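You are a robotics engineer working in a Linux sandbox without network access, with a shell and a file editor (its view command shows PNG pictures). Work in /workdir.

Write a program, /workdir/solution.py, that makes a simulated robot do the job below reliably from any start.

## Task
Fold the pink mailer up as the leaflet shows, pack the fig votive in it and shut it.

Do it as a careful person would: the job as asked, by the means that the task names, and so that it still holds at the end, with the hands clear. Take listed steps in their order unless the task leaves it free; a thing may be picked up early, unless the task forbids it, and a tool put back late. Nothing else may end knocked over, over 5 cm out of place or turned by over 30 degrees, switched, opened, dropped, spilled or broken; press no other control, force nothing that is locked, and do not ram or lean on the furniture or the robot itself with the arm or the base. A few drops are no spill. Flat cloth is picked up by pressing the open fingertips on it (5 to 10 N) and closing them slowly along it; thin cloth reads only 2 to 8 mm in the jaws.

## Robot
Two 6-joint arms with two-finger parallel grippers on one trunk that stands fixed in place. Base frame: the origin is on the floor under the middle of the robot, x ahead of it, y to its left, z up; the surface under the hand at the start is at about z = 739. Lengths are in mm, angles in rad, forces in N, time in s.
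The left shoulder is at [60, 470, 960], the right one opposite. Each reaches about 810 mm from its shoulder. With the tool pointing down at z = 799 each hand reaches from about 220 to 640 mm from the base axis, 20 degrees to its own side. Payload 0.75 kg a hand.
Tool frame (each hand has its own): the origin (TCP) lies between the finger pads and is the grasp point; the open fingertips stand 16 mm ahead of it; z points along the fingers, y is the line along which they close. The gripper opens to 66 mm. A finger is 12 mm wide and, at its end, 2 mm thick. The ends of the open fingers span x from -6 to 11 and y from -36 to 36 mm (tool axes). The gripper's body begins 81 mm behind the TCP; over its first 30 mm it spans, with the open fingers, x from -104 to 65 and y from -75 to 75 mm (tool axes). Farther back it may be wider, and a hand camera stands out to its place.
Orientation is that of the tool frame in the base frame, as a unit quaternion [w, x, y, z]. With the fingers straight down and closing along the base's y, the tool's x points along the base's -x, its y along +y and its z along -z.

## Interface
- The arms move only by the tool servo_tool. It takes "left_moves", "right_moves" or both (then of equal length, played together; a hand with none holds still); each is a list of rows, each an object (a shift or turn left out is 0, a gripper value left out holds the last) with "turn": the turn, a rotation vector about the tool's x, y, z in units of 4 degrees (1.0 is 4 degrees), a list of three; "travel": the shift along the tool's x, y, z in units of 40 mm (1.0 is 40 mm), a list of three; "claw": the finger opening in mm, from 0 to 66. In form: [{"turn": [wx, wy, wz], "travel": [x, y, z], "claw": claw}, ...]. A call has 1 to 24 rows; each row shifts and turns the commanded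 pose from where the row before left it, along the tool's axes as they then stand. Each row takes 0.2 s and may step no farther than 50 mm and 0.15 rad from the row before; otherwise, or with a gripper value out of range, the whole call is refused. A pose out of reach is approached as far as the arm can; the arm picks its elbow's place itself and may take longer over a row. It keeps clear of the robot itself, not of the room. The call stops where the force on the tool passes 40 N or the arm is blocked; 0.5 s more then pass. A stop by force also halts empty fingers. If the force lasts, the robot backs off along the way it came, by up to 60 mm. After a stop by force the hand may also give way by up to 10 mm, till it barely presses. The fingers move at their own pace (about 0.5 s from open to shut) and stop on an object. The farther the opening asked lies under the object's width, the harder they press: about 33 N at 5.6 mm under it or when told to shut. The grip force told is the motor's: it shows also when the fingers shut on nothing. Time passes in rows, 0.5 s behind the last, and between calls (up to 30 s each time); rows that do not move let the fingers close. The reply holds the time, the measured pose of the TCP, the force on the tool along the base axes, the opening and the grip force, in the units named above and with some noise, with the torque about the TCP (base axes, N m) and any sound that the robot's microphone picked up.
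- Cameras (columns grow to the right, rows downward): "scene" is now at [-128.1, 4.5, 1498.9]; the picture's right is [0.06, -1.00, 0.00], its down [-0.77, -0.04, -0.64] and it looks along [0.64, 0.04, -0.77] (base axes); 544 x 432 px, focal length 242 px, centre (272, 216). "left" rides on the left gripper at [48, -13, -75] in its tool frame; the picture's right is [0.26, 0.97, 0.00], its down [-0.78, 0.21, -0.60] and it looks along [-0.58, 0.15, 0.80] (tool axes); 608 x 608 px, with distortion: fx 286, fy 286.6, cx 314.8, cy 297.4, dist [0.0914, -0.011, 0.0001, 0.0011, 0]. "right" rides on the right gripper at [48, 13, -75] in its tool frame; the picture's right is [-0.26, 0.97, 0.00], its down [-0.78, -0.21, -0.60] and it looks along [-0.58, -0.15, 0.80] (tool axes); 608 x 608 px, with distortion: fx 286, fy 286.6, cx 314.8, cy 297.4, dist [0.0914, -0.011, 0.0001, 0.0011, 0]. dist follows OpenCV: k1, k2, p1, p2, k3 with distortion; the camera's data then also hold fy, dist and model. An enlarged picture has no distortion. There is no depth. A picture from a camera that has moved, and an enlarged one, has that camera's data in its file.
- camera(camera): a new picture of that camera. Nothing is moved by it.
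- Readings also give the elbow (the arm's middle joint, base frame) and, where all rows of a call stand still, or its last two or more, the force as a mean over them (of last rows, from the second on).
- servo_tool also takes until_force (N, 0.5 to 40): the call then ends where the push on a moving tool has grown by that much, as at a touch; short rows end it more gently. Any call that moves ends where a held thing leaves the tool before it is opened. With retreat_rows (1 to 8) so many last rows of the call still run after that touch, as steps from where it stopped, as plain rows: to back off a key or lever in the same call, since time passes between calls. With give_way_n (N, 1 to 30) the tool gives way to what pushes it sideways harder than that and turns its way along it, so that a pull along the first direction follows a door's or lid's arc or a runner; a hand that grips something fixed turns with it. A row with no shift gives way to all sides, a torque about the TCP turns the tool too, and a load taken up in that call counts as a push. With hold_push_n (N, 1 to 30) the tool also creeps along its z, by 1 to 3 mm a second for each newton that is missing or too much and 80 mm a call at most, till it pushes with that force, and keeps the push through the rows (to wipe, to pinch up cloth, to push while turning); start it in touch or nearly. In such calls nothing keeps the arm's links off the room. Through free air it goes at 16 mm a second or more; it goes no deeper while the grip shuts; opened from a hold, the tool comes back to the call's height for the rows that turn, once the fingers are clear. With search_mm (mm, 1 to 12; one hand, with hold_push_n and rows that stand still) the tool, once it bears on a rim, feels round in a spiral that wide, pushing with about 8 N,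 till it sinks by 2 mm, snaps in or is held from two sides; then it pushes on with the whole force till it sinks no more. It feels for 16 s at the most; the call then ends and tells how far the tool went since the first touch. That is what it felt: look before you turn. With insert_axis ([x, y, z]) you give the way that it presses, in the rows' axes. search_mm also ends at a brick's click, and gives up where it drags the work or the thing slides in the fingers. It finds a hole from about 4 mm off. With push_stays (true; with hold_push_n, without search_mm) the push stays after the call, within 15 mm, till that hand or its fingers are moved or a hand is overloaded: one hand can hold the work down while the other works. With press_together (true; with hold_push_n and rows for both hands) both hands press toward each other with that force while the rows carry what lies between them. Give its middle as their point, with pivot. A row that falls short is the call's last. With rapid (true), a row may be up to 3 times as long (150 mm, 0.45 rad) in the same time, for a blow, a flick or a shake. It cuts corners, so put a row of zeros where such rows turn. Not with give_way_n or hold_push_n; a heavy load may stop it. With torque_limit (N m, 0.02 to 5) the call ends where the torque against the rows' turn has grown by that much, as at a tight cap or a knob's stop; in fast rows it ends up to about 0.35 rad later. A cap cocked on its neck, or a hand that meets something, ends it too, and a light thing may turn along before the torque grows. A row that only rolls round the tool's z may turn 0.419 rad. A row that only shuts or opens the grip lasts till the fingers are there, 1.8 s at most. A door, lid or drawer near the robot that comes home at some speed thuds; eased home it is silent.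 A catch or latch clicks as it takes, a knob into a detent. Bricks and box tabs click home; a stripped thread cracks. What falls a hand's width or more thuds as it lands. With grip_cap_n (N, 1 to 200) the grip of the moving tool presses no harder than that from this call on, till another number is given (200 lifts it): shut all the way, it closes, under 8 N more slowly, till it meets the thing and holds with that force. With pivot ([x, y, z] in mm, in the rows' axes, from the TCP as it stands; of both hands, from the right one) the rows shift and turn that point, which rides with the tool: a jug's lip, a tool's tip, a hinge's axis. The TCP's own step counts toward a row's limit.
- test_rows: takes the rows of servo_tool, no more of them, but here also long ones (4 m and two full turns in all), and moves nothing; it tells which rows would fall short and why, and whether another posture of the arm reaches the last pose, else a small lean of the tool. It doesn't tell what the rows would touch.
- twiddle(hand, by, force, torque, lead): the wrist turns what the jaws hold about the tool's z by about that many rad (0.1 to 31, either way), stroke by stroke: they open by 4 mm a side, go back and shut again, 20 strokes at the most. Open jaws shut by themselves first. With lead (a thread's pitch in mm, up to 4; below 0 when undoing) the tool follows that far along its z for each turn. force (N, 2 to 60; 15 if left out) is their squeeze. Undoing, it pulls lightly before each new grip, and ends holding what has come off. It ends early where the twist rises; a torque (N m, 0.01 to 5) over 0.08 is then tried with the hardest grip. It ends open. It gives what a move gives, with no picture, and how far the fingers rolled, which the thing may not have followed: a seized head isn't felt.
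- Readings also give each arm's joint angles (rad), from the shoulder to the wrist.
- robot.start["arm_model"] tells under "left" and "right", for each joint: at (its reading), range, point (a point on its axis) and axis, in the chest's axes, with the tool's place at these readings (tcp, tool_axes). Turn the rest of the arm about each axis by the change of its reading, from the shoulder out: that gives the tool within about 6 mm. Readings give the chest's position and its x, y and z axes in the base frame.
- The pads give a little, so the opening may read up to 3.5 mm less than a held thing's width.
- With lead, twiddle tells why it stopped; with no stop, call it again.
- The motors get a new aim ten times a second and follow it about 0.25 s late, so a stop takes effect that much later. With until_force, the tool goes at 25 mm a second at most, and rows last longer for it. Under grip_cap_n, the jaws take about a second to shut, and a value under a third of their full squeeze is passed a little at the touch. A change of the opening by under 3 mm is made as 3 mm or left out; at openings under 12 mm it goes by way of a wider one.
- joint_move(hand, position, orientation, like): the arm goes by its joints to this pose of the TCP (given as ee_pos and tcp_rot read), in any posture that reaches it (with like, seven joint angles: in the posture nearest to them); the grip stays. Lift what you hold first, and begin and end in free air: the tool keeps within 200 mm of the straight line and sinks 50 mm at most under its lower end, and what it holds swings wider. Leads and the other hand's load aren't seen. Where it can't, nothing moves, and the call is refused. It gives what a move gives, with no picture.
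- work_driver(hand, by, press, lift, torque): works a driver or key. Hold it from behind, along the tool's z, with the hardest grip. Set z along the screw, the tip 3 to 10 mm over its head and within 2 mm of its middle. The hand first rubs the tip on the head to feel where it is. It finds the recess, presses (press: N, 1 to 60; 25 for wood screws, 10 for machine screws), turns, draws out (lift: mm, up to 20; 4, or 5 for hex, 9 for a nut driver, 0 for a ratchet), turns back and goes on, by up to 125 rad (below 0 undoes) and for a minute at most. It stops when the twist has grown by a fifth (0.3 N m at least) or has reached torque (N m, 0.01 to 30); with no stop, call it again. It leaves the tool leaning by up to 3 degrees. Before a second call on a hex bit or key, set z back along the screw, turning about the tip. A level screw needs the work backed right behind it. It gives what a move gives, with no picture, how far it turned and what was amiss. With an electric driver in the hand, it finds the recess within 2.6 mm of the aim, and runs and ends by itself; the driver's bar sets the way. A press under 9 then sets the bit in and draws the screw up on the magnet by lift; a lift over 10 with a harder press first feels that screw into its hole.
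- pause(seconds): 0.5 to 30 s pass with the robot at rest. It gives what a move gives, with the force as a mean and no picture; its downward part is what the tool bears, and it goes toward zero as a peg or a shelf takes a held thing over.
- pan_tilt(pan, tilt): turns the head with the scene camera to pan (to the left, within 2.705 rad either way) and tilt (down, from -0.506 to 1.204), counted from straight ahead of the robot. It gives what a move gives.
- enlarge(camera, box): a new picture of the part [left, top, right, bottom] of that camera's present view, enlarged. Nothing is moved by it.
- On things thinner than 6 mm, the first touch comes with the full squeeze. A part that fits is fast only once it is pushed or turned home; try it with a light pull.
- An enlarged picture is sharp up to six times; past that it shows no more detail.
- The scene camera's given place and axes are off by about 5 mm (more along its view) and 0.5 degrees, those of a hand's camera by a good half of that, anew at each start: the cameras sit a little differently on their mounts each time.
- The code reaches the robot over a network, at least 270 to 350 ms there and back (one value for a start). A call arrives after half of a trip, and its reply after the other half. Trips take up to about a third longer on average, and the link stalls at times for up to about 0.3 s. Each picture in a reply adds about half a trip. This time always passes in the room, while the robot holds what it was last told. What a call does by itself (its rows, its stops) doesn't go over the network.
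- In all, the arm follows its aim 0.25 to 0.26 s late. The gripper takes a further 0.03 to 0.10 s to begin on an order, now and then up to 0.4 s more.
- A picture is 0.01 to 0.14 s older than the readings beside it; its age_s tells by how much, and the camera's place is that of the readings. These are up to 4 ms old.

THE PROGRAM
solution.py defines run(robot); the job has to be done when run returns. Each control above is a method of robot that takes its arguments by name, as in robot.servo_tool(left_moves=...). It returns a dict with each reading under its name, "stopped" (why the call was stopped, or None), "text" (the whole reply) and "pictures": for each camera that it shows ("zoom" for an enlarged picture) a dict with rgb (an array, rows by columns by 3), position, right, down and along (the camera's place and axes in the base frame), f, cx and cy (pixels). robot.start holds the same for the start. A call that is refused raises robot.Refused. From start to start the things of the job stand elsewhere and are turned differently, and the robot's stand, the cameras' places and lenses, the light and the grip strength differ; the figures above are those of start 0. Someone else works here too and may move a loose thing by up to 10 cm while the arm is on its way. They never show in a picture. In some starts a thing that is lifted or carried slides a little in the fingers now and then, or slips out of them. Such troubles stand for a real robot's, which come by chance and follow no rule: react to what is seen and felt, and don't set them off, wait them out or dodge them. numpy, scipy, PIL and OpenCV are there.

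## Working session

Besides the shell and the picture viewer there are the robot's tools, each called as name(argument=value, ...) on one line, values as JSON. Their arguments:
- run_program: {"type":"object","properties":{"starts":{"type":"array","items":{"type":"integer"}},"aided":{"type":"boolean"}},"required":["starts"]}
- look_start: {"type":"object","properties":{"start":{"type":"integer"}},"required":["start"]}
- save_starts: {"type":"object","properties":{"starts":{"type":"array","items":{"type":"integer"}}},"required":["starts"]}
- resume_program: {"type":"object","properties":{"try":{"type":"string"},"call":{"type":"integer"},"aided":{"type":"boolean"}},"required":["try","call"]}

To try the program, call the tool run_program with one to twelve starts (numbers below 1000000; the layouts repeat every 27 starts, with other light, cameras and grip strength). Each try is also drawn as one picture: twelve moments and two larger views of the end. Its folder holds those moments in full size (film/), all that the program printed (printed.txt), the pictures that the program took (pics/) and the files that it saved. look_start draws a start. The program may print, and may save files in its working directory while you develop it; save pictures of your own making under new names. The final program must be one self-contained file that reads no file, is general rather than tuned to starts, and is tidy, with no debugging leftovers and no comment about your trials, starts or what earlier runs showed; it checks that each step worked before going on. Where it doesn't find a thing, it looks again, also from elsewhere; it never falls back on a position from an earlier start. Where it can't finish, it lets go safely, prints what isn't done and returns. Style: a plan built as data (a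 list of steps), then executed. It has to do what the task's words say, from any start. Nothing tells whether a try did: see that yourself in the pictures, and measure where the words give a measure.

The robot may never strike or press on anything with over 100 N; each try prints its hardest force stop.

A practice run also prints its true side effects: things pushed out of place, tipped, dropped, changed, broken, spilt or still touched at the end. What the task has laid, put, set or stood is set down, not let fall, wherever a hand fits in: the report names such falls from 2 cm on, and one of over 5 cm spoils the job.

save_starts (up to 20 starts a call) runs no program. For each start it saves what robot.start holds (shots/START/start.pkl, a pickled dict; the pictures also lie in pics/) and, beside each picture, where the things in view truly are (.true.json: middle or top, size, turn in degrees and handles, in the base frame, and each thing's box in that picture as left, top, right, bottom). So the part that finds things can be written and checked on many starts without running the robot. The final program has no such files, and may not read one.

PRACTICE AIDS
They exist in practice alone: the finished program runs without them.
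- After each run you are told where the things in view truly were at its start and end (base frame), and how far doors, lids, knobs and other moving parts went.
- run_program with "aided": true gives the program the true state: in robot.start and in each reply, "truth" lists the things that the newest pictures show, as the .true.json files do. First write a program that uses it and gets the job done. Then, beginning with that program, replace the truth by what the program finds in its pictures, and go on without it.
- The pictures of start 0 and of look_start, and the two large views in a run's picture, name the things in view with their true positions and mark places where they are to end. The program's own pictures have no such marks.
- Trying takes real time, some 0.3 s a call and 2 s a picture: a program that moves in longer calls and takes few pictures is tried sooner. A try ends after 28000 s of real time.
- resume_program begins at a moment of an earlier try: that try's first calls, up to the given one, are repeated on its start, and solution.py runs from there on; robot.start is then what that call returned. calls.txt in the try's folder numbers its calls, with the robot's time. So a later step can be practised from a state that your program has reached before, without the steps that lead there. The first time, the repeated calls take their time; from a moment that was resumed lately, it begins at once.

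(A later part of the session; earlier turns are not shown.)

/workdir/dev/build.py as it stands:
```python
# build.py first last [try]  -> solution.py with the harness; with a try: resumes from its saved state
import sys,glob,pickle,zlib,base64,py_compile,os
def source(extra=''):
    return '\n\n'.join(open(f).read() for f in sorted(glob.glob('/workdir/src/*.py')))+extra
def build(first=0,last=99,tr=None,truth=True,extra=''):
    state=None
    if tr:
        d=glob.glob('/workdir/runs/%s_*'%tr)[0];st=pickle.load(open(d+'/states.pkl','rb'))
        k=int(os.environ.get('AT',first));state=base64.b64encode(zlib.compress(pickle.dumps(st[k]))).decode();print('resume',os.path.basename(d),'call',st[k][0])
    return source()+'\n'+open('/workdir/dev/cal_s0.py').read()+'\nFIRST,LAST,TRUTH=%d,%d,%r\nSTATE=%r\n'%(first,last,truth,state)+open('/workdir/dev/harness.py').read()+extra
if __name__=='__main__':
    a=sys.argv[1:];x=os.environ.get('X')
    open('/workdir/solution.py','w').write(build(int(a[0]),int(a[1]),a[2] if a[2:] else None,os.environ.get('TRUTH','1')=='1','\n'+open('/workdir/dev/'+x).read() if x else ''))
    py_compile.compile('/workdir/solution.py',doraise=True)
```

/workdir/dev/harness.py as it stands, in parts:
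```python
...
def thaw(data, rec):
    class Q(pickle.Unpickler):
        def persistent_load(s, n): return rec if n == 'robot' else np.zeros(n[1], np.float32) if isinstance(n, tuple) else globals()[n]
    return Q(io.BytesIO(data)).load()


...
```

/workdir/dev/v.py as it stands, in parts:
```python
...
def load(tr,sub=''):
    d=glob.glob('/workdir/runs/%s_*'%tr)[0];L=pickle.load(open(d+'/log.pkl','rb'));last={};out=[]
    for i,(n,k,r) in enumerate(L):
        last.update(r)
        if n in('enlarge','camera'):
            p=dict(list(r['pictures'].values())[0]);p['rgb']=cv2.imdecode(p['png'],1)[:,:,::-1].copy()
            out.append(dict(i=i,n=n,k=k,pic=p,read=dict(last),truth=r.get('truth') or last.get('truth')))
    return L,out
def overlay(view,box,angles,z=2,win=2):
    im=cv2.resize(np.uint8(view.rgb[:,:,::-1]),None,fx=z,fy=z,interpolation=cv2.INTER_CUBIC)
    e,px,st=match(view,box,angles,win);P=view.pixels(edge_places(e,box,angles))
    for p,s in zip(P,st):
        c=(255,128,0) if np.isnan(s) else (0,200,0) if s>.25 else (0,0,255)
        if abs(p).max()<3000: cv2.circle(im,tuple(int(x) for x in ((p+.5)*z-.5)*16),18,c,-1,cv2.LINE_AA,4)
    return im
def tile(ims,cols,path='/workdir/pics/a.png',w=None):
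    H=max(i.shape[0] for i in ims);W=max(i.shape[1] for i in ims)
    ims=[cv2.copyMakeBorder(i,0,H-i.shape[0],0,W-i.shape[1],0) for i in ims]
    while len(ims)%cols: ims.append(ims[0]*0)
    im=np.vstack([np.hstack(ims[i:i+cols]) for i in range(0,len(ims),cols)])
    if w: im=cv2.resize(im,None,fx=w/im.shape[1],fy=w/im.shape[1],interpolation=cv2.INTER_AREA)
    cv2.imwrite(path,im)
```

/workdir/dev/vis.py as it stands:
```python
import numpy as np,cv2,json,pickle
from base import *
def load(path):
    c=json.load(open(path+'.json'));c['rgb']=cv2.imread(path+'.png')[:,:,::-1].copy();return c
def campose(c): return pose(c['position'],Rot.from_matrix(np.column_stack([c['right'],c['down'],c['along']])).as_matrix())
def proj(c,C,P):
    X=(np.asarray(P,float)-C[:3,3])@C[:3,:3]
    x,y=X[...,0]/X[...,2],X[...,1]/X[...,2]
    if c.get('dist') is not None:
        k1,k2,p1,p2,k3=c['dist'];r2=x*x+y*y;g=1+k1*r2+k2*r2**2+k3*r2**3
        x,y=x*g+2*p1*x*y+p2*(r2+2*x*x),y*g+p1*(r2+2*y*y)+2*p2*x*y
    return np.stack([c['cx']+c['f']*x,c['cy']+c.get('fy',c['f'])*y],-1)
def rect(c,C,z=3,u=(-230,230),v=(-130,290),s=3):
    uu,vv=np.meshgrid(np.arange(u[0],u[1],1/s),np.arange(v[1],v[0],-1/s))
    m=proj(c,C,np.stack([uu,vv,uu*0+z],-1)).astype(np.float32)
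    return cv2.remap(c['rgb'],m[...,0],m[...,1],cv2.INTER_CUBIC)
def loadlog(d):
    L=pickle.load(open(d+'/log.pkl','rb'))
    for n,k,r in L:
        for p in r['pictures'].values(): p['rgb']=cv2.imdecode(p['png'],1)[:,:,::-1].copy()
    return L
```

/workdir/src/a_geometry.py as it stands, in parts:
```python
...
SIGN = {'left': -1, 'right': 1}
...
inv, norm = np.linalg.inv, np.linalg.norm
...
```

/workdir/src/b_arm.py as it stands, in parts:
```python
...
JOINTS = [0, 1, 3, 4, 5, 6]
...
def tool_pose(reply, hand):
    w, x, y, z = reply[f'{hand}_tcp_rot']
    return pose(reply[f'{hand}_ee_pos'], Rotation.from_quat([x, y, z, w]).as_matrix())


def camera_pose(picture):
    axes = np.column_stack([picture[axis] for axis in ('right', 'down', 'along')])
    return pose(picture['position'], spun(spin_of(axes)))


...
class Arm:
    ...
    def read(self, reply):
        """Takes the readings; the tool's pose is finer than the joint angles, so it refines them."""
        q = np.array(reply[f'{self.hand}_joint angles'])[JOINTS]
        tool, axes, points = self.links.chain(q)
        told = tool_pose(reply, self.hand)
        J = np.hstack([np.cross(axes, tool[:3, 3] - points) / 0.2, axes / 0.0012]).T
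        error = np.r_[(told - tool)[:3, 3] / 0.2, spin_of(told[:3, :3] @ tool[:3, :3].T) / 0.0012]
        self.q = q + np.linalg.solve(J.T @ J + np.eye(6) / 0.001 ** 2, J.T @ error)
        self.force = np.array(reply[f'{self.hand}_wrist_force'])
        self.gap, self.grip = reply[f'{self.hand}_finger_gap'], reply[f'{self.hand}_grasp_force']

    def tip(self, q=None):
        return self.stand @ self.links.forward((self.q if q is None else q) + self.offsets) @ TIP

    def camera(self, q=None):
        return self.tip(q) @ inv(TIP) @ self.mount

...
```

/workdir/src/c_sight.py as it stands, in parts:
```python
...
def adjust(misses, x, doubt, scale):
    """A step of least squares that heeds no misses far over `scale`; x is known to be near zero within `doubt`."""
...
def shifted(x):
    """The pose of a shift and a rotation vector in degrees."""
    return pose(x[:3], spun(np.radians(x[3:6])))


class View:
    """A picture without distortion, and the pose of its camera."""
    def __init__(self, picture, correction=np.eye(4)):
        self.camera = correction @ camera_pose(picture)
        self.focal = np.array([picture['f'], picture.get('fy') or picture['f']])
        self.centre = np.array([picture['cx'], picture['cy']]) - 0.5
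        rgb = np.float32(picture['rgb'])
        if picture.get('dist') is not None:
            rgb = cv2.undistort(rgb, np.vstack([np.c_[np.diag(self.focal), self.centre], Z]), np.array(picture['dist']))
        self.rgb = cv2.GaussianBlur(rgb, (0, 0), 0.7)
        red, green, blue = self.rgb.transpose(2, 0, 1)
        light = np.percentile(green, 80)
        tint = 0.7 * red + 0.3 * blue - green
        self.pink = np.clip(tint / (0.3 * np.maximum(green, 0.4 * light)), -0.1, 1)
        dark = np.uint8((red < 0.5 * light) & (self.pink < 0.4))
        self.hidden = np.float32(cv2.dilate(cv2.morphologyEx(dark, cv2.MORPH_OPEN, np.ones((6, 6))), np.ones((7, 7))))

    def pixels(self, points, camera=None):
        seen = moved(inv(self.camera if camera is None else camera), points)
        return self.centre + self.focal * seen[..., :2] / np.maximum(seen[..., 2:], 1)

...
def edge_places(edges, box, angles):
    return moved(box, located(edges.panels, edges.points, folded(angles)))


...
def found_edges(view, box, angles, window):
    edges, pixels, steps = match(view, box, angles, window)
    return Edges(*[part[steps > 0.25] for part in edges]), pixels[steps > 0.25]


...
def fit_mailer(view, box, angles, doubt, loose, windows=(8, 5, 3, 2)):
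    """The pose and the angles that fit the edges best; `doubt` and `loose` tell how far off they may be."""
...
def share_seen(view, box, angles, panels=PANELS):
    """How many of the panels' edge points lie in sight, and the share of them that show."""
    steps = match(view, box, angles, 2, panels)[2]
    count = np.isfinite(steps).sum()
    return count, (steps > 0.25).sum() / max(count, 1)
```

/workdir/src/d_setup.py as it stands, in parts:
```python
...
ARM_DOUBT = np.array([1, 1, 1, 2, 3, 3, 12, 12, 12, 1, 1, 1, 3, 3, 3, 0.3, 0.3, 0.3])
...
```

run_program(starts=[0,2,7,12], aided=true)

```text
start 0: the program ran to its end; ended at 34 s after 17 calls; force stops 0; side effects: none; picture: runs/058_start0/film.png
truly, at the start (base frame, mm): pink mailer middle [392.0, 53.0, 742.0], turned -45.0 degrees; fig votive middle [608.0, -151.0, 768.0], turned 139.0 degrees; pink mailer inside top [395.0, 56.0, 744.0], turned -45.0 degrees; pink mailer left back ear middle [375.0, 191.0, 743.0], turned to -0.0 degrees (shut 90.0, open 0.0); pink mailer left lid wing middle [444.0, 244.0, 743.0], turned to 0.0 degrees (shut 90.0, open 0.0); pink mailer left outer wall middle [309.0, 137.0, 742.0], turned to -0.0 degrees (shut 90.0, open 0.0); pink mailer left wall top middle [286.0, 160.0, 742.0], turned to -0.0 degrees (shut 90.0, open 0.0); pink mailer back wall middle [453.0, 114.0, 743.0], turned to 0.2 degrees (shut 90.0, open 0.0); pink mailer left inner wall middle [263.0, 183.0, 742.0], turned to -0.0 degrees (shut 90.0, open 0.0); grey silicone mat middle [482.0, 125.0, 741.0], turned -135.0 degrees; pink mailer lid middle [513.0, 174.0, 743.0], turned to 0.1 degrees (shut 90.0, open 0.0); pink mailer right front ear middle [410.0, -84.0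, 742.0], turned to 0.0 degrees (shut 90.0, open 0.0); pink mailer front wall middle [332.0, -7.0, 742.0], turned to 0.0 degrees (shut 90.0, open 0.0); pink mailer left front ear middle [255.0, 71.0, 742.0], turned to 0.0 degrees (shut 90.0, open 0.0); pink mailer tuck flap middle [570.0, 231.0, 744.0], turned to -0.0 degrees (shut 90.0, open 0.0); pink mailer right outer wall middle [476.0, -30.0, 742.0], turned to -0.0 degrees (shut 90.0, open 0.0)
truly, at the end (base frame, mm): pink mailer middle [392.0, 53.0, 742.0], turned -45.0 degrees; fig votive middle [608.0, -151.0, 768.0], turned 139.0 degrees; pink mailer inside top [395.0, 56.0, 744.0], turned -45.0 degrees; pink mailer left outer wall middle [309.0, 137.0, 742.0], turned to -0.0 degrees (shut 90.0, open 0.0); pink mailer left front ear middle [255.0, 71.0, 742.0], turned to 0.0 degrees (shut 90.0, open 0.0); pink mailer left wall top middle [286.0, 160.0, 742.0], turned to -0.0 degrees (shut 90.0, open 0.0); pink mailer left inner wall middle [263.0, 183.0, 742.0], turned to -0.0 degrees (shut 90.0, open 0.0); pink mailer front wall middle [332.0, -7.0, 742.0], turned to 0.0 degrees (shut 90.0, open 0.0); pink mailer left back ear middle [375.0, 191.0, 743.0], turned to -0.0 degrees (shut 90.0, open 0.0); pink mailer back wall middle [453.0, 114.0, 743.0], turned to 0.2 degrees (shut 90.0, open 0.0); grey silicone mat middle [482.0, 125.0, 741.0], turned -135.0 degrees; pink mailer left lid wing middle [444.0, 244.0, 743.0], turned to 0.0 degrees (shut 90.0, open 0.0); pink mailer right front ear middle [410.0, -84.0, 742.0], turned to 0.0 degrees (shut 90.0, open 0.0); pink mailer right outer wall middle [476.0, -30.0, 742.0], turned to -0.0 degrees (shut 90.0, open 0.0); pink mailer lid middle [513.0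, 174.0, 743.0], turned to 0.1 degrees (shut 90.0, open 0.0); pink mailer right back ear middle [530.0, 35.0, 743.0], turned to -0.0 degrees (shut 90.0, open 0.0)
truly, parts that move: pink mailer left back ear turns from 90 (shut) to 0 (open) degrees: -0 at the start, -0 to -0 on the way, -0 at the end; pink mailer left lid wing turns from 90 (shut) to 0 (open) degrees: 0 at the start, 0 to 0 on the way, 0 at the end; pink mailer left outer wall turns from 90 (shut) to 0 (open) degrees: -0 at the start, -0 to -0 on the way, -0 at the end; pink mailer left wall top turns from 90 (shut) to 0 (open) degrees: -0 at the start, -0 to -0 on the way, -0 at the end; pink mailer back wall turns from 90 (shut) to 0 (open) degrees: 0.2 at the start, 0.2 to 0.2 on the way, 0.2 at the end; pink mailer left inner wall turns from 90 (shut) to 0 (open) degrees: -0 at the start, -0 to -0 on the way, -0 at the end; pink mailer lid turns from 90 (shut) to 0 (open) degrees: 0.1 at the start, 0.1 to 0.1 on the way, 0.1 at the end; pink mailer right front ear turns from 90 (shut) to 0 (open) degrees: 0 at the start, 0 to 0 on the way, 0 at the end
== 0 find the blank (call 0, t=0)
(np.int64(582), np.float64(0.7646048109965635))
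mine-true [-5.1  2.5  0.7] [0.   0.   0.52] [-0.28  0.05  0.  ]
cpu 8
== 1 gauge the left arm (call 6, t=6)
0 18 45 427 0.76 off 14.9 2.93 miss 0.33
0 18 45 209 0.66 off 1.0 0.19 miss 0.33
-90 40 -45 349 0.69 off 4.6 0.68 miss 0.33
   [17 left short: m would meet the robot's body; short by 11.0 mm and 0.0 rad)]
FAILED a hand fell short of its aim ['gauge_arm:812', 'glide:636', 'glide:375', 'move:369']

start 2: the program ran to its end; ended at 265 s after 148 calls; force stops 0; side effects: none; picture: runs/058_start2/film.png
truly, at the start (base frame, mm): pink mailer middle [322.0, 124.0, 742.0], turned -45.0 degrees; fig votive middle [546.0, -90.0, 768.0], turned -23.0 degrees; pink mailer inside top [325.0, 127.0, 744.0], turned -45.0 degrees; pink mailer back wall middle [383.0, 185.0, 743.0], turned to 0.2 degrees (shut 90.0, open 0.0); grey silicone mat middle [411.0, 195.0, 741.0], turned -135.0 degrees; pink mailer left back ear middle [304.0, 261.0, 743.0], turned to -0.0 degrees (shut 90.0, open 0.0); pink mailer lid middle [442.0, 244.0, 743.0], turned to 0.1 degrees (shut 90.0, open 0.0); pink mailer left lid wing middle [373.0, 315.0, 743.0], turned to 0.0 degrees (shut 90.0, open 0.0); pink mailer left outer wall middle [238.0, 207.0, 742.0], turned to -0.0 degrees (shut 90.0, open 0.0); pink mailer right back ear middle [459.0, 106.0, 743.0], turned to -0.0 degrees (shut 90.0, open 0.0); pink mailer left wall top middle [215.0, 230.0, 742.0], turned to -0.0 degrees (shut 90.0, open 0.0); pink mailer right lid wing middle [513.0, 175.0, 743.0], turned to 0.0 degrees (shut 90.0, open 0.0); pink mailer right outer wall middle [405.0, 40.0, 742.0], turned to -0.0 degrees (shut 90.0, open 0.0); pink mailer tuck flap middle [499.0, 301.0, 744.0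], turned to -0.0 degrees (shut 90.0, open 0.0); pink mailer front wall middle [261.0, 63.0, 742.0], turned to 0.0 degrees (shut 90.0, open 0.0); pink mailer left inner wall middle [192.0, 253.0, 742.0], turned to -0.0 degrees (shut 90.0, open 0.0)
truly, at the end (base frame, mm): pink mailer middle [322.0, 124.0, 742.0], turned -45.0 degrees; fig votive middle [546.0, -90.0, 768.0], turned -23.0 degrees; pink mailer inside top [325.0, 127.0, 744.0], turned -45.0 degrees; stencil wallet middle [456.0, 605.0, 907.0], turned -135.0 degrees; pink mailer left lid wing middle [373.0, 315.0, 743.0], turned to 0.0 degrees (shut 90.0, open 0.0); pink mailer left back ear middle [304.0, 261.0, 743.0], turned to -0.0 degrees (shut 90.0, open 0.0); pink mailer lid middle [442.0, 244.0, 743.0], turned to 0.1 degrees (shut 90.0, open 0.0); baking paper roll middle [403.0, 679.0, 888.0], turned -135.0 degrees; cling film box middle [360.0, 706.0, 932.0], turned -135.0 degrees; pink mailer tuck flap middle [499.0, 301.0, 744.0], turned to -0.0 degrees (shut 90.0, open 0.0); pink mailer left inner wall middle [192.0, 253.0, 742.0], turned to -0.0 degrees (shut 90.0, open 0.0); pink mailer left wall top middle [215.0, 230.0, 742.0], turned to -0.0 degrees (shut 90.0, open 0.0); pink mailer left outer wall middle [238.0, 207.0, 742.0], turned to -0.0 degrees (shut 90.0, open 0.0); pink mailer back wall middle [383.0, 185.0, 743.0], turned to 0.2 degrees (shut 90.0, open 0.0); grey silicone mat middle [411.0, 195.0, 741.0], turned -135.0 degrees; olive craft mat middle [539.0, 458.0, 740.0], turned -135.0 degrees
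truly, parts that move: pink mailer back wall turns from 90 (shut) to 0 (open) degrees: 0.2 at the start, 0.2 to 0.2 on the way, 0.2 at the end; pink mailer left back ear turns from 90 (shut) to 0 (open) degrees: -0 at the start, -0 to -0 on the way, -0 at the end; pink mailer lid turns from 90 (shut) to 0 (open) degrees: 0.1 at the start, 0.1 to 0.1 on the way, 0.1 at the end; pink mailer left lid wing turns from 90 (shut) to 0 (open) degrees: 0 at the start, 0 to 0 on the way, 0 at the end; pink mailer left outer wall turns from 90 (shut) to 0 (open) degrees: -0 at the start, -0 to -0 on the way, -0 at the end; pink mailer right back ear turns from 90 (shut) to 0 (open) degrees: -0 at the start, -0 to -0 on the way, -0 at the end; pink mailer left wall top turns from 90 (shut) to 0 (open) degrees: -0 at the start, -0 to -0 on the way, -0 at the end; pink mailer right lid wing turns from 90 (shut) to 0 (open) degrees: 0 at the start, 0 to 0 on the way, 0 at the end
== 0 find the blank (call 0, t=0)
(np.int64(487), np.float64(0.7823408624229979))
mine-true [-0.7 -2.5  6.4] [0.   0.   0.18] [-0.12  1.02 -0.  ]
cpu 9
== 1 gauge the left arm (call 6, t=6)
0 18 45 346 0.72 off 18.9 3.72 miss 0.29
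0 18 45 184 0.77 off 2.5 0.18 miss 0.29
-90 40 -45 300 0.69 off 6.3 0.86 miss 0.31
   [17 left short: rm would meet the robot's body; short by 8.0 mm and 0.0 rad)]
-90 40 -45 285 0.74 off 1.3 0.53 miss 0.34
0 18 -90 204 0.77 off 1.0 0.50 miss 0.35
0 18 -90 125 0.66 off 1.9 0.50 miss 0.36
0 40 -45 147 0.78 off 2.0 0.53 miss 0.39
0 40 -45 135 0.71 off 2.5 1.29 miss 0.41
-90 40 45 230 0.91 off 3.8 0.33 miss 0.48
-90 40 45 186 0.88 off 1.6 0.52 miss 0.47
0 40 90 350 0.85 off 0.7 0.05 miss 0.47
0 40 90 237 0.74 off 1.9 0.14 miss 0.49
0 40 -135 286 0.85 off 0.7 0.32 miss 0.48
0 40 -135 203 0.79 off 1.3 0.46 miss 0.50
0 40 135 317 0.86 off 1.0 0.41 miss 0.49
0 40 135 252 0.76 off 2.8 0.34 miss 0.48
-45 18 -90 241 0.65 off 0.8 0.13 miss 0.49
-45 18 -90 147 0.5238095238095238 no
-90 18 90 308 0.68 off 0.8 0.19 miss 0.48
-90 18 90 204 0.70 off 2.1 0.66 miss 0.47
-135 18 0 307 0.69 off 0.9 0.46 miss 0.46
-135 18 0 185 0.71 off 1.3 0.43 miss 0.46
[0.1, -0.8, 0.0, 0.6, -3.2, -1.9, -8.4, -8.2, 2.1, -0.5, 0.6, 0.4, -0.2, 0.5, -1.2, 0.1, -0.1, -0.0]
cpu 9
== 2 gauge the right arm (call 84, t=156)
0 18 45 223 0.70 off 30.3 9.48 miss 0.43
0 18 45 143 0.73 off 9.6 1.75 miss 0.37
-90 40 -45 277 0.85 off 3.2 1.55 miss 0.36
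   [95 right short: rm would meet the robot's body; short by 6.0 mm and 0.0 rad)]
-90 40 -45 236 0.77 off 0.4 0.41 miss 0.38
0 18 -90 253 0.5928853754940712 no
0 18 -90 159 0.69 off 2.5 0.26 miss 0.40
0 40 -45 223 0.83 off 1.6 0.26 miss 0.39
0 40 -45 110 0.91 off 2.0 0.40 miss 0.42
-90 40 45 293 0.82 off 1.4 0.57 miss 0.42
-90 40 45 226 0.66 off 2.6 0.41 miss 0.42
0 40 90 336 0.84 off 0.8 0.33 miss 0.42
0 40 90 247 0.81 off 1.1 0.18 miss 0.42
0 40 -135 330 0.83 off 0.9 0.56 miss 0.44
0 40 -135 238 0.76 off 0.9 0.48 miss 0.44
0 40 135 384 0.80 off 0.7 0.14 miss 0.43
0 40 135 277 0.78 off 2.8 0.43 miss 0.44
-45 18 -90 296 0.5709459459459459 no
-45 18 -90 168 0.5833333333333334 no
[1.8, -0.1, 0.2, -8.6, 1.5, 0.3, -8.2, 3.1, 1.8, -0.4, -0.8, 1.2, -0.4, 1.3, -0.3, -0.1, -0.0, -0.0]

start 7: the program ran to its end; ended at 34 s after 17 calls; force stops 0; side effects: none; picture: runs/058_start7/film.png
truly, at the start (base frame, mm): pink mailer middle [357.0, 159.0, 742.0], turned -45.0 degrees; fig votive middle [577.0, -18.0, 768.0], turned -37.0 degrees; pink mailer inside top [360.0, 162.0, 744.0], turned -45.0 degrees; pink mailer left back ear middle [339.0, 297.0, 743.0], turned to -0.0 degrees (shut 90.0, open 0.0); pink mailer left outer wall middle [274.0, 243.0, 742.0], turned to -0.0 degrees (shut 90.0, open 0.0); pink mailer back wall middle [418.0, 220.0, 743.0], turned to 0.2 degrees (shut 90.0, open 0.0); pink mailer left wall top middle [250.0, 266.0, 742.0], turned to -0.0 degrees (shut 90.0, open 0.0); grey silicone mat middle [446.0, 231.0, 741.0], turned -135.0 degrees; pink mailer left lid wing middle [408.0, 350.0, 743.0], turned to 0.0 degrees (shut 90.0, open 0.0); pink mailer left inner wall middle [228.0, 289.0, 742.0], turned to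 -0.0 degrees (shut 90.0, open 0.0); pink mailer lid middle [478.0, 280.0, 743.0], turned to 0.1 degrees (shut 90.0, open 0.0); pink mailer left front ear middle [220.0, 177.0, 742.0], turned to 0.0 degrees (shut 90.0, open 0.0); pink mailer front wall middle [296.0, 99.0, 742.0], turned to 0.0 degrees (shut 90.0, open 0.0); pink mailer right back ear middle [495.0, 141.0, 743.0], turned to -0.0 degrees (shut 90.0, open 0.0); pink mailer right outer wall middle [441.0, 76.0, 742.0], turned to -0.0 degrees (shut 90.0, open 0.0); pink mailer right lid wing middle [548.0, 210.0, 743.0], turned to 0.0 degrees (shut 90.0, open 0.0)
truly, at the end (base frame, mm): pink mailer middle [357.0, 159.0, 742.0], turned -45.0 degrees; fig votive middle [577.0, -18.0, 768.0], turned -37.0 degrees; pink mailer inside top [360.0, 162.0, 744.0], turned -45.0 degrees; pink mailer left outer wall middle [274.0, 243.0, 742.0], turned to -0.0 degrees (shut 90.0, open 0.0); pink mailer left front ear middle [220.0, 177.0, 742.0], turned to 0.0 degrees (shut 90.0, open 0.0); pink mailer left wall top middle [250.0, 266.0, 742.0], turned to -0.0 degrees (shut 90.0, open 0.0); pink mailer front wall middle [296.0, 99.0, 742.0], turned to 0.0 degrees (shut 90.0, open 0.0); pink mailer left inner wall middle [228.0, 289.0, 742.0], turned to -0.0 degrees (shut 90.0, open 0.0); pink mailer left back ear middle [339.0, 297.0, 743.0], turned to -0.0 degrees (shut 90.0, open 0.0); pink mailer back wall middle [418.0, 220.0, 743.0], turned to 0.2 degrees (shut 90.0, open 0.0); grey silicone mat middle [446.0, 231.0, 741.0], turned -135.0 degrees; pink mailer left lid wing middle [408.0, 350.0, 743.0], turned to 0.0 degrees (shut 90.0, open 0.0); pink mailer right front ear middle [375.0, 22.0, 742.0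], turned to 0.0 degrees (shut 90.0, open 0.0); pink mailer right outer wall middle [441.0, 76.0, 742.0], turned to -0.0 degrees (shut 90.0, open 0.0); pink mailer lid middle [478.0, 280.0, 743.0], turned to 0.1 degrees (shut 90.0, open 0.0); pink mailer right back ear middle [495.0, 141.0, 743.0], turned to -0.0 degrees (shut 90.0, open 0.0)
truly, parts that move: pink mailer left back ear turns from 90 (shut) to 0 (open) degrees: -0 at the start, -0 to -0 on the way, -0 at the end; pink mailer left outer wall turns from 90 (shut) to 0 (open) degrees: -0 at the start, -0 to -0 on the way, -0 at the end; pink mailer back wall turns from 90 (shut) to 0 (open) degrees: 0.2 at the start, 0.2 to 0.2 on the way, 0.2 at the end; pink mailer left wall top turns from 90 (shut) to 0 (open) degrees: -0 at the start, -0 to -0 on the way, -0 at the end; pink mailer left lid wing turns from 90 (shut) to 0 (open) degrees: 0 at the start, 0 to 0 on the way, 0 at the end; pink mailer left inner wall turns from 90 (shut) to 0 (open) degrees: -0 at the start, -0 to -0 on the way, -0 at the end; pink mailer lid turns from 90 (shut) to 0 (open) degrees: 0.1 at the start, 0.1 to 0.1 on the way, 0.1 at the end; pink mailer left front ear turns from 90 (shut) to 0 (open) degrees: 0 at the start, 0 to 0 on the way, 0 at the end
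== 0 find the blank (call 0, t=0)
(np.int64(489), np.float64(0.7709611451942741))
mine-true [-1.  -3.1  1. ] [0.   0.   0.22] [-0.02  0.35 -0.  ]
cpu 9
== 1 gauge the left arm (call 6, t=5)
0 18 45 398 0.72 off 7.7 3.35 miss 0.35
0 18 45 237 0.69 off 1.1 0.15 miss 0.37
-90 40 -45 372 0.69 off 4.6 0.72 miss 0.38
   [17 left short: m would meet the robot's body; short by 18.0 mm and 0.0 rad)]
FAILED a hand fell short of its aim ['gauge_arm:812', 'glide:636', 'glide:375', 'move:369']

start 12: the program ran to its end; ended at 268 s after 148 calls; force stops 0; side effects: none; picture: runs/058_start12/film.png
truly, at the start (base frame, mm): pink mailer middle [428.0, 88.0, 742.0], turned -45.0 degrees; fig votive middle [648.0, -89.0, 768.0], turned -37.0 degrees; pink mailer inside top [431.0, 91.0, 744.0], turned -45.0 degrees; pink mailer left wall top middle [321.0, 195.0, 742.0], turned to -0.0 degrees (shut 90.0, open 0.0); pink mailer left outer wall middle [344.0, 172.0, 742.0], turned to -0.0 degrees (shut 90.0, open 0.0); pink mailer left back ear middle [410.0, 226.0, 743.0], turned to -0.0 degrees (shut 90.0, open 0.0); pink mailer left inner wall middle [298.0, 218.0, 742.0], turned to -0.0 degrees (shut 90.0, open 0.0); pink mailer left front ear middle [290.0, 106.0, 742.0], turned to 0.0 degrees (shut 90.0, open 0.0); pink mailer left lid wing middle [479.0, 279.0, 743.0], turned to 0.0 degrees (shut 90.0, open 0.0); pink mailer back wall middle [489.0, 149.0, 743.0], turned to 0.2 degrees (shut 90.0, open 0.0); grey silicone mat middle [517.0, 160.0, 741.0], turned -135.0 degrees; pink mailer lid middle [548.0, 209.0, 743.0], turned to 0.1 degrees (shut 90.0, open 0.0); pink mailer front wall middle [367.0, 28.0, 742.0], turned to 0.0 degrees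 (shut 90.0, open 0.0); pink mailer right front ear middle [446.0, -49.0, 742.0], turned to 0.0 degrees (shut 90.0, open 0.0); pink mailer tuck flap middle [605.0, 266.0, 744.0], turned to -0.0 degrees (shut 90.0, open 0.0); pink mailer right back ear middle [565.0, 71.0, 743.0], turned to -0.0 degrees (shut 90.0, open 0.0)
truly, at the end (base frame, mm): pink mailer middle [428.0, 88.0, 742.0], turned -45.0 degrees; fig votive middle [648.0, -89.0, 768.0], turned -37.0 degrees; pink mailer inside top [431.0, 91.0, 744.0], turned -45.0 degrees; stencil wallet middle [562.0, 570.0, 907.0], turned -135.0 degrees; cling film box middle [466.0, 671.0, 932.0], turned -135.0 degrees; baking paper roll middle [509.0, 644.0, 888.0], turned -135.0 degrees; pink mailer left lid wing middle [479.0, 279.0, 743.0], turned to 0.0 degrees (shut 90.0, open 0.0); pink mailer left back ear middle [410.0, 226.0, 743.0], turned to -0.0 degrees (shut 90.0, open 0.0); pink mailer left inner wall middle [298.0, 218.0, 742.0], turned to -0.0 degrees (shut 90.0, open 0.0); pink mailer left wall top middle [321.0, 195.0, 742.0], turned to -0.0 degrees (shut 90.0, open 0.0); pink mailer left outer wall middle [344.0, 172.0, 742.0], turned to -0.0 degrees (shut 90.0, open 0.0); pink mailer lid middle [548.0, 209.0, 743.0], turned to 0.1 degrees (shut 90.0, open 0.0); grey woven basket middle [534.0, 685.0, 858.0], turned -135.0 degrees; pink mailer back wall middle [489.0, 149.0, 743.0], turned to 0.2 degrees (shut 90.0, open 0.0); pink mailer tuck flap middle [605.0, 266.0, 744.0], turned to -0.0 degrees (shut 90.0, open 0.0); grey silicone mat middle [517.0, 160.0, 741.0], turned -135.0 degrees
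truly, parts that move: pink mailer left wall top turns from 90 (shut) to 0 (open) degrees: -0 at the start, -0 to -0 on the way, -0 at the end; pink mailer left outer wall turns from 90 (shut) to 0 (open) degrees: -0 at the start, -0 to -0 on the way, -0 at the end; pink mailer left back ear turns from 90 (shut) to 0 (open) degrees: -0 at the start, -0 to -0 on the way, -0 at the end; pink mailer left inner wall turns from 90 (shut) to 0 (open) degrees: -0 at the start, -0 to -0 on the way, -0 at the end; pink mailer left front ear turns from 90 (shut) to 0 (open) degrees: 0 at the start, 0 to 0 on the way, 0 at the end; pink mailer left lid wing turns from 90 (shut) to 0 (open) degrees: 0 at the start, 0 to 0 on the way, 0 at the end; pink mailer back wall turns from 90 (shut) to 0 (open) degrees: 0.2 at the start, 0.2 to 0.2 on the way, 0.2 at the end; pink mailer lid turns from 90 (shut) to 0 (open) degrees: 0.1 at the start, 0.1 to 0.1 on the way, 0.1 at the end
== 0 find the blank (call 0, t=0)
(np.int64(571), np.float64(0.7985989492119089))
mine-true [-23.6 -10.2  12.5] [ 0.   0.  -0.4] [-0.09  0.01  0.  ]
cpu 8
== 1 gauge the left arm (call 6, t=6)
0 18 45 396 0.74 off 19.6 4.09 miss 0.41
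0 18 45 229 0.61 off 3.5 0.19 miss 0.41
-90 40 -45 424 0.64 off 5.8 0.91 miss 0.41
-90 40 -45 223 0.66 off 1.2 0.21 miss 0.43
0 18 -90 284 0.73 off 7.0 0.62 miss 0.44
0 18 -90 208 0.5721153846153846 no
0 40 -45 232 0.80 off 1.7 0.55 miss 0.44
0 40 -45 200 0.66 off 1.6 1.32 miss 0.46
-90 40 45 300 0.81 off 1.5 0.43 miss 0.46
-90 40 45 213 0.77 off 1.3 0.58 miss 0.46
0 40 90 352 0.80 off 0.5 0.18 miss 0.45
0 40 90 262 0.70 off 1.7 0.60 miss 0.45
0 40 -135 298 0.84 off 0.2 0.19 miss 0.45
0 40 -135 234 0.71 off 1.2 0.36 miss 0.45
0 40 135 341 0.77 off 0.6 0.13 miss 0.44
0 40 135 241 0.75 off 2.1 0.22 miss 0.44
-45 18 -90 354 0.62 off 0.6 0.21 miss 0.43
-45 18 -90 267 0.5168539325842697 no
-90 18 90 330 0.69 off 1.2 0.35 miss 0.44
-90 18 90 234 0.73 off 0.9 0.31 miss 0.45
-135 18 0 345 0.69 off 0.1 0.24 miss 0.45
-135 18 0 208 0.63 off 1.8 0.42 miss 0.45
[1.2, 0.2, 0.2, -2.5, -0.1, -1.2, -6.6, -20.0, 13.6, 0.1, -0.0, 0.0, -1.5, 4.7, 4.0, -0.1, 0.1, 0.1]
cpu 9
== 2 gauge the right arm (call 84, t=154)
0 18 45 247 0.5991902834008097 no
0 18 45 170 0.64 off 27.8 2.10 miss 0.47
-90 40 -45 343 0.75 off 14.1 2.14 miss 0.35
-90 40 -45 222 0.527027027027027 no
0 18 -90 323 0.65 off 1.8 0.26 miss 0.35
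0 18 -90 234 0.70 off 1.7 0.46 miss 0.39
0 40 -45 293 0.78 off 1.5 0.33 miss 0.42
0 40 -45 200 0.68 off 0.9 0.15 miss 0.41
-90 40 45 333 0.80 off 0.7 0.27 miss 0.38
-90 40 45 234 0.62 off 2.5 0.36 miss 0.40
0 40 90 344 0.81 off 0.6 0.19 miss 0.41
0 40 90 259 0.76 off 0.9 0.08 miss 0.42
0 40 -135 405 0.83 off 0.4 0.41 miss 0.43
0 40 -135 315 0.75 off 0.6 0.30 miss 0.44
0 40 135 432 0.83 off 0.5 0.09 miss 0.45
0 40 135 274 0.77 off 2.1 0.69 miss 0.46
-45 18 -90 340 0.66 off 0.4 0.21 miss 0.45
-45 18 -90 222 0.62 off 0.4 0.14 miss 0.45
[-0.1, -0.4, 0.4, 1.1, 0.5, -0.1, -3.6, -21.6, 12.3, -0.6, -0.0, -0.8, 1.4, -0.2, 1.9, -0.2, -0.3, -0.2]
cpu 9
```

```bash
cd /workdir/dev; python3 - <<'E'
from v import *
d=pickle.load(open('/workdir/runs/058_start12/states.pkl','rb'))
def load2(path):
    L=pickle.load(open(path+'/log.pkl','rb'));last={};out=[]
    for i,(n,k,r) in enumerate(L):
        last.update(r)
        if n in('enlarge','camera'):
            p=dict(list(r['pictures'].values())[0]);p['rgb']=cv2.imdecode(p['png'],1)[:,:,::-1].copy()
            out.append(dict(i=i,n=n,k=k,pic=p,read=dict(last)))
    return L,out
L,P=load2('/workdir/runs/058_start12');job=thaw(d[3][1],None)
v=View(P[2]['pic'],job.correction);ims=[overlay(v,job.box,job.angles,1.5)]
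p=P[4];v=View(p['pic']);a=job.rig.arms['left'];a.read(p['read']);v.camera=a.camera()
box=fit_mailer(v, job.box, job.angles, [20, 20, 20, 4, 4, 4], {}, (6, 4, 3))[0]
ims.append(overlay(v,box,job.angles,1.5));tile(ims,2)
E
sed -i "s#d=glob.glob('/workdir/runs/%s_\*'%tr)\[0\];L=#d=glob.glob('/workdir/runs/%s'%(tr if '_' in tr else tr+'_*'))[0];L=#" v.py
```

```text
(no output)
```

View /workdir/pics/a.png

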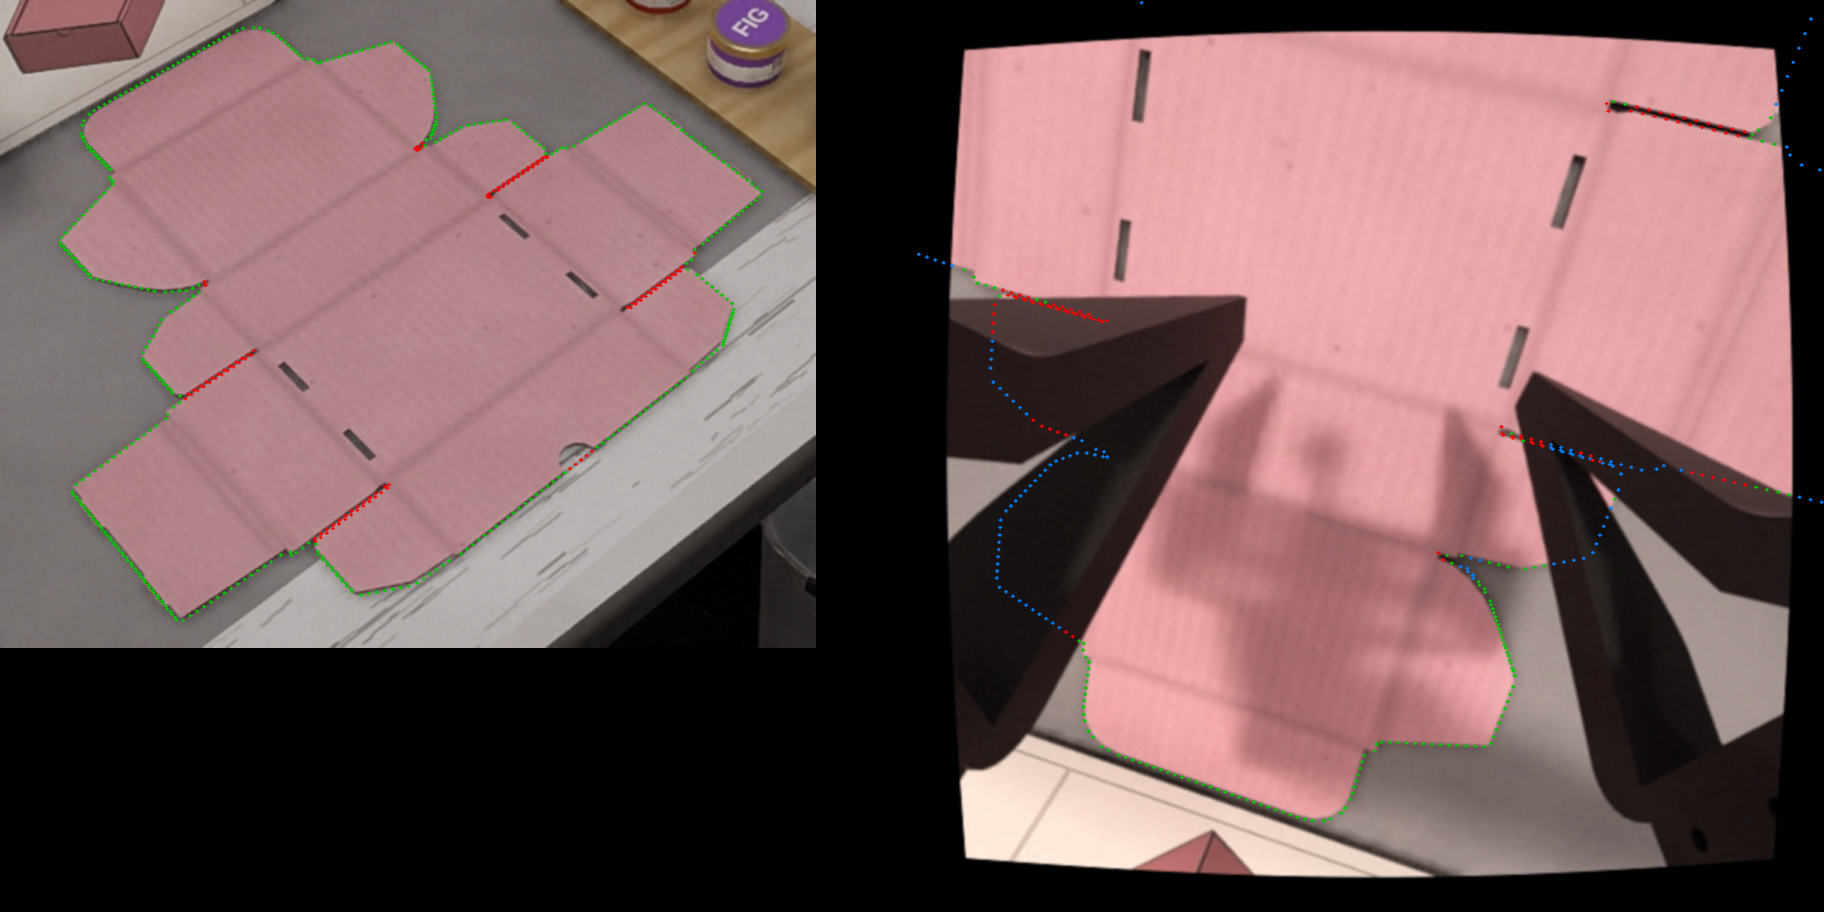

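```bash
cd /workdir; python3 - <<'E'
p='src/c_sight.py';s=open(p).read()
a=s.index("        light = np.percentile(green, 80)");b=s.index("        self.hidden =")
s=s[:a]+'''        tint = 0.7 * red + 0.3 * blue - green
        card = (tint > 0.2 * green) & (green > 0.45 * red) & (red > 90)
        light, full = (np.percentile(green[card], 75), np.median(tint[card])) if card.sum() > 300 else (150, 55)
        self.pink = np.clip(tint / full, 0, 1.1)
        dark = np.uint8((green < 0.45 * light) & (self.pink < 0.4))
'''+s[b:]
open(p,'w').write(s)
E
cd dev; cat > calo.py <<'E'
from v import *
import sys,subprocess
def sights_of(run,h,job):
    L,P=load(run);a=job.rig.arms[h];S=[]
    for p in P:
        if p['k']['camera']!=h: continue
        v=View(p['pic']);a.read(p['read']);v.camera=a.camera()
        box=fit_mailer(v, job.box, job.angles, [20, 20, 20, 4, 4, 4], {}, (6, 4, 3))[0]
        e,px=found_edges(v,box,job.angles,2);S.append((v,a.q.copy(),edge_places(e,job.box,job.angles),px,e.sides,share_seen(v,box,job.angles)[1]))
    return L,S
def calib(job,h,S,mount,doubt=ARM_DOUBT):
    arm=job.rig.arms[h]
    def believe(x):
        arm.offsets, arm.mount = np.radians(x[:6]), mount @ shifted(x[12:18])
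        arm.stand = job.box @ shifted(x[6:12]) @ inv(job.box)
    def misses(x):
        believe(x)
        return np.concatenate([((s[0].pixels(s[2], arm.camera(s[1])) - s[3]) * s[4]).sum(1) for s in S])
    x=np.zeros(len(doubt))
    for sc in (30,10,3,1,.6,.6): x=adjust(misses,x,doubt,sc)
    m=misses(x);return x,np.median(abs(m))
WORK={h:[] for h in SIGN}
for tr in('036','039','040','042','047','050','052','056'):
    for n,k,r in pickle.load(open(glob.glob('/workdir/runs/%s_*'%tr)[0]+'/log.pkl','rb')):
        for h in SIGN:
            if h+'_moves' in k and r[h+'_ee_pos'][2]<930: WORK[h].append(np.array(r[h+'_joint angles'])[JOINTS])
if __name__=='__main__':
  for run in sys.argv[1:]:
    job=thaw(pickle.load(open('/workdir/runs/%s/states.pkl'%run,'rb'))[3][1],None)
    for h in SIGN:
        L,S=sights_of(run,h,job);a=job.rig.arms[h];mount=inv(tool_pose(L[0][2],h))@camera_pose(L[0][2]['pictures'][h])
        x,m=calib(job,h,S,mount);T=np.array([a.tip(q)[:3,3] for q in WORK[h][::4]]);print(run,h,len(S),'share %.2f miss %.2f'%(np.mean([s[5] for s in S]),m),x.round(1).tolist())
        for nm,sub in (('far',S[::2]),('near',S[1::2]),('first12',S[:12]),('last10',S[-10:])):
            x,m=calib(job,h,sub,mount);d=np.array([a.tip(q)[:3,3] for q in WORK[h][::4]])-T
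            print('   ',nm,'%.2f'%m,'mean',d.mean(0).round(1),'rms %.1f max %.1f'%(np.sqrt((d**2).sum(1).mean()),norm(d,axis=1).max()),x[12:15].round(1))
E
python3 calo.py 058_start2 058_start12; sed -i 's/^print(X\[0\].*//; s/^print(X\[:27.*/pickle.dump(X,open("fingX.pkl","wb"));print([(s,X[s,:3].round(1),X[27+s,:3].round(1)) for s in (0,2,7,12)])/' fing.py; python3 fing.py | tail -3
```

```text
058_start2 left 22 share 0.91 miss 0.50 [0.1, -0.6, -0.0, 0.6, -3.2, -2.0, -8.6, -8.4, 2.7, -0.5, 0.5, 0.4, -0.5, 0.8, -1.8, 0.1, -0.1, -0.0]
    far 0.45 mean [0.2 0.2 0.2] rms 0.4 max 0.8 [-0.3  0.5 -1.5]
    near 0.51 mean [-0.8  0.1  0.4] rms 1.3 max 2.0 [-0.4  0.2 -1.1]
    first12 0.46 mean [-0.4  0.   0.2] rms 0.6 max 1.0 [-0.2  0.1 -1.7]
    last10 0.45 mean [ 0.7 -0.4 -1. ] rms 1.4 max 1.7 [-0.5  1.8 -2.7]
058_start2 right 18 share 0.93 miss 0.44 [1.8, 0.0, 0.2, -8.6, 1.5, 0.3, -8.4, 3.5, 2.7, -0.3, -0.7, 1.2, -0.4, 1.3, -1.5, -0.2, -0.0, -0.0]
    far 0.44 mean [-0.5 -0.9  0.8] rms 1.3 max 1.8 [-0.3  1.1 -0.1]
    near 0.41 mean [ 0.9  0.  -0.5] rms 1.3 max 2.2 [-0.2  1.4 -2.1]
    first12 0.47 mean [-0.1  0.5 -0.1] rms 0.6 max 0.8 [-0.5  2.3 -1.2]
    last10 0.38 mean [ 0.2 -0.3  0.2] rms 0.4 max 0.6 [-0.6  1.3 -1.3]
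058_start12 left 22 share 0.91 miss 0.41 [1.2, 0.4, 0.1, -2.5, -0.1, -1.2, -6.8, -19.4, 14.5, 0.2, -0.2, 0.2, -1.5, 4.9, 3.5, -0.1, 0.1, 0.1]
    far 0.42 mean [ 0.2 -0.3 -0.5] rms 0.6 max 0.7 [-1.5  5.1  3.1]
    near 0.41 mean [-0.1  0.2  0.2] rms 0.4 max 0.5 [-1.4  4.8  3.7]
    first12 0.39 mean [0.1 0.2 0.1] rms 0.3 max 0.5 [-1.4  4.6  3.5]
    last10 0.39 mean [ 0.1 -0.   0. ] rms 0.5 max 1.1 [-1.3  4.8  3.4]
058_start12 right 18 share 0.92 miss 0.48 [-0.0, -0.3, 0.5, 1.1, 0.5, 0.0, -3.5, -19.6, 12.7, -0.2, -0.0, -0.7, 1.4, 0.5, -0.1, -0.2, -0.3, -0.2]
    far 0.46 mean [-0.1 -0.2  0.4] rms 0.5 max 0.6 [1.5 0.6 0.3]
    near 0.45 mean [ 0.7 -0.2  0.2] rms 0.8 max 1.6 [ 1.3  0.4 -0.1]
    first12 0.47 mean [-0.1  0.   0.5] rms 0.5 max 0.6 [1.4 0.5 0.4]
    last10 0.42 mean [ 0.5  0.4 -1. ] rms 1.2 max 1.6 [ 1.2  1.2 -0.9]
3 [ 8.478  2.     0.225  0.36  -1.151 -0.32  -0.341  0.09 ] 0.18 [-0.35 -0.32  0.51] [ 0.41  0.38 -0.35] [2.16 1.79 2.97]
3 [ 8.481  2.     0.226  0.36  -1.145 -0.321 -0.342  0.09 ] 0.18 [-0.35 -0.32  0.52] [ 0.41  0.39 -0.34] [2.16 1.79 2.97]
[(0, array([ 1.5, -3.2, -1.5]), array([ 0.4, -4.4,  1.2])), (2, array([ 1.7, -0.4, -2.1]), array([-0.3, -0.3, -1. ])), (7, array([-0. ,  1.9, -0.6]), array([ 4.5, -2. , -1.1])), (12, array([-4.4,  0.5,  0.3]), array([-1.6,  0.9,  0.8]))]
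```

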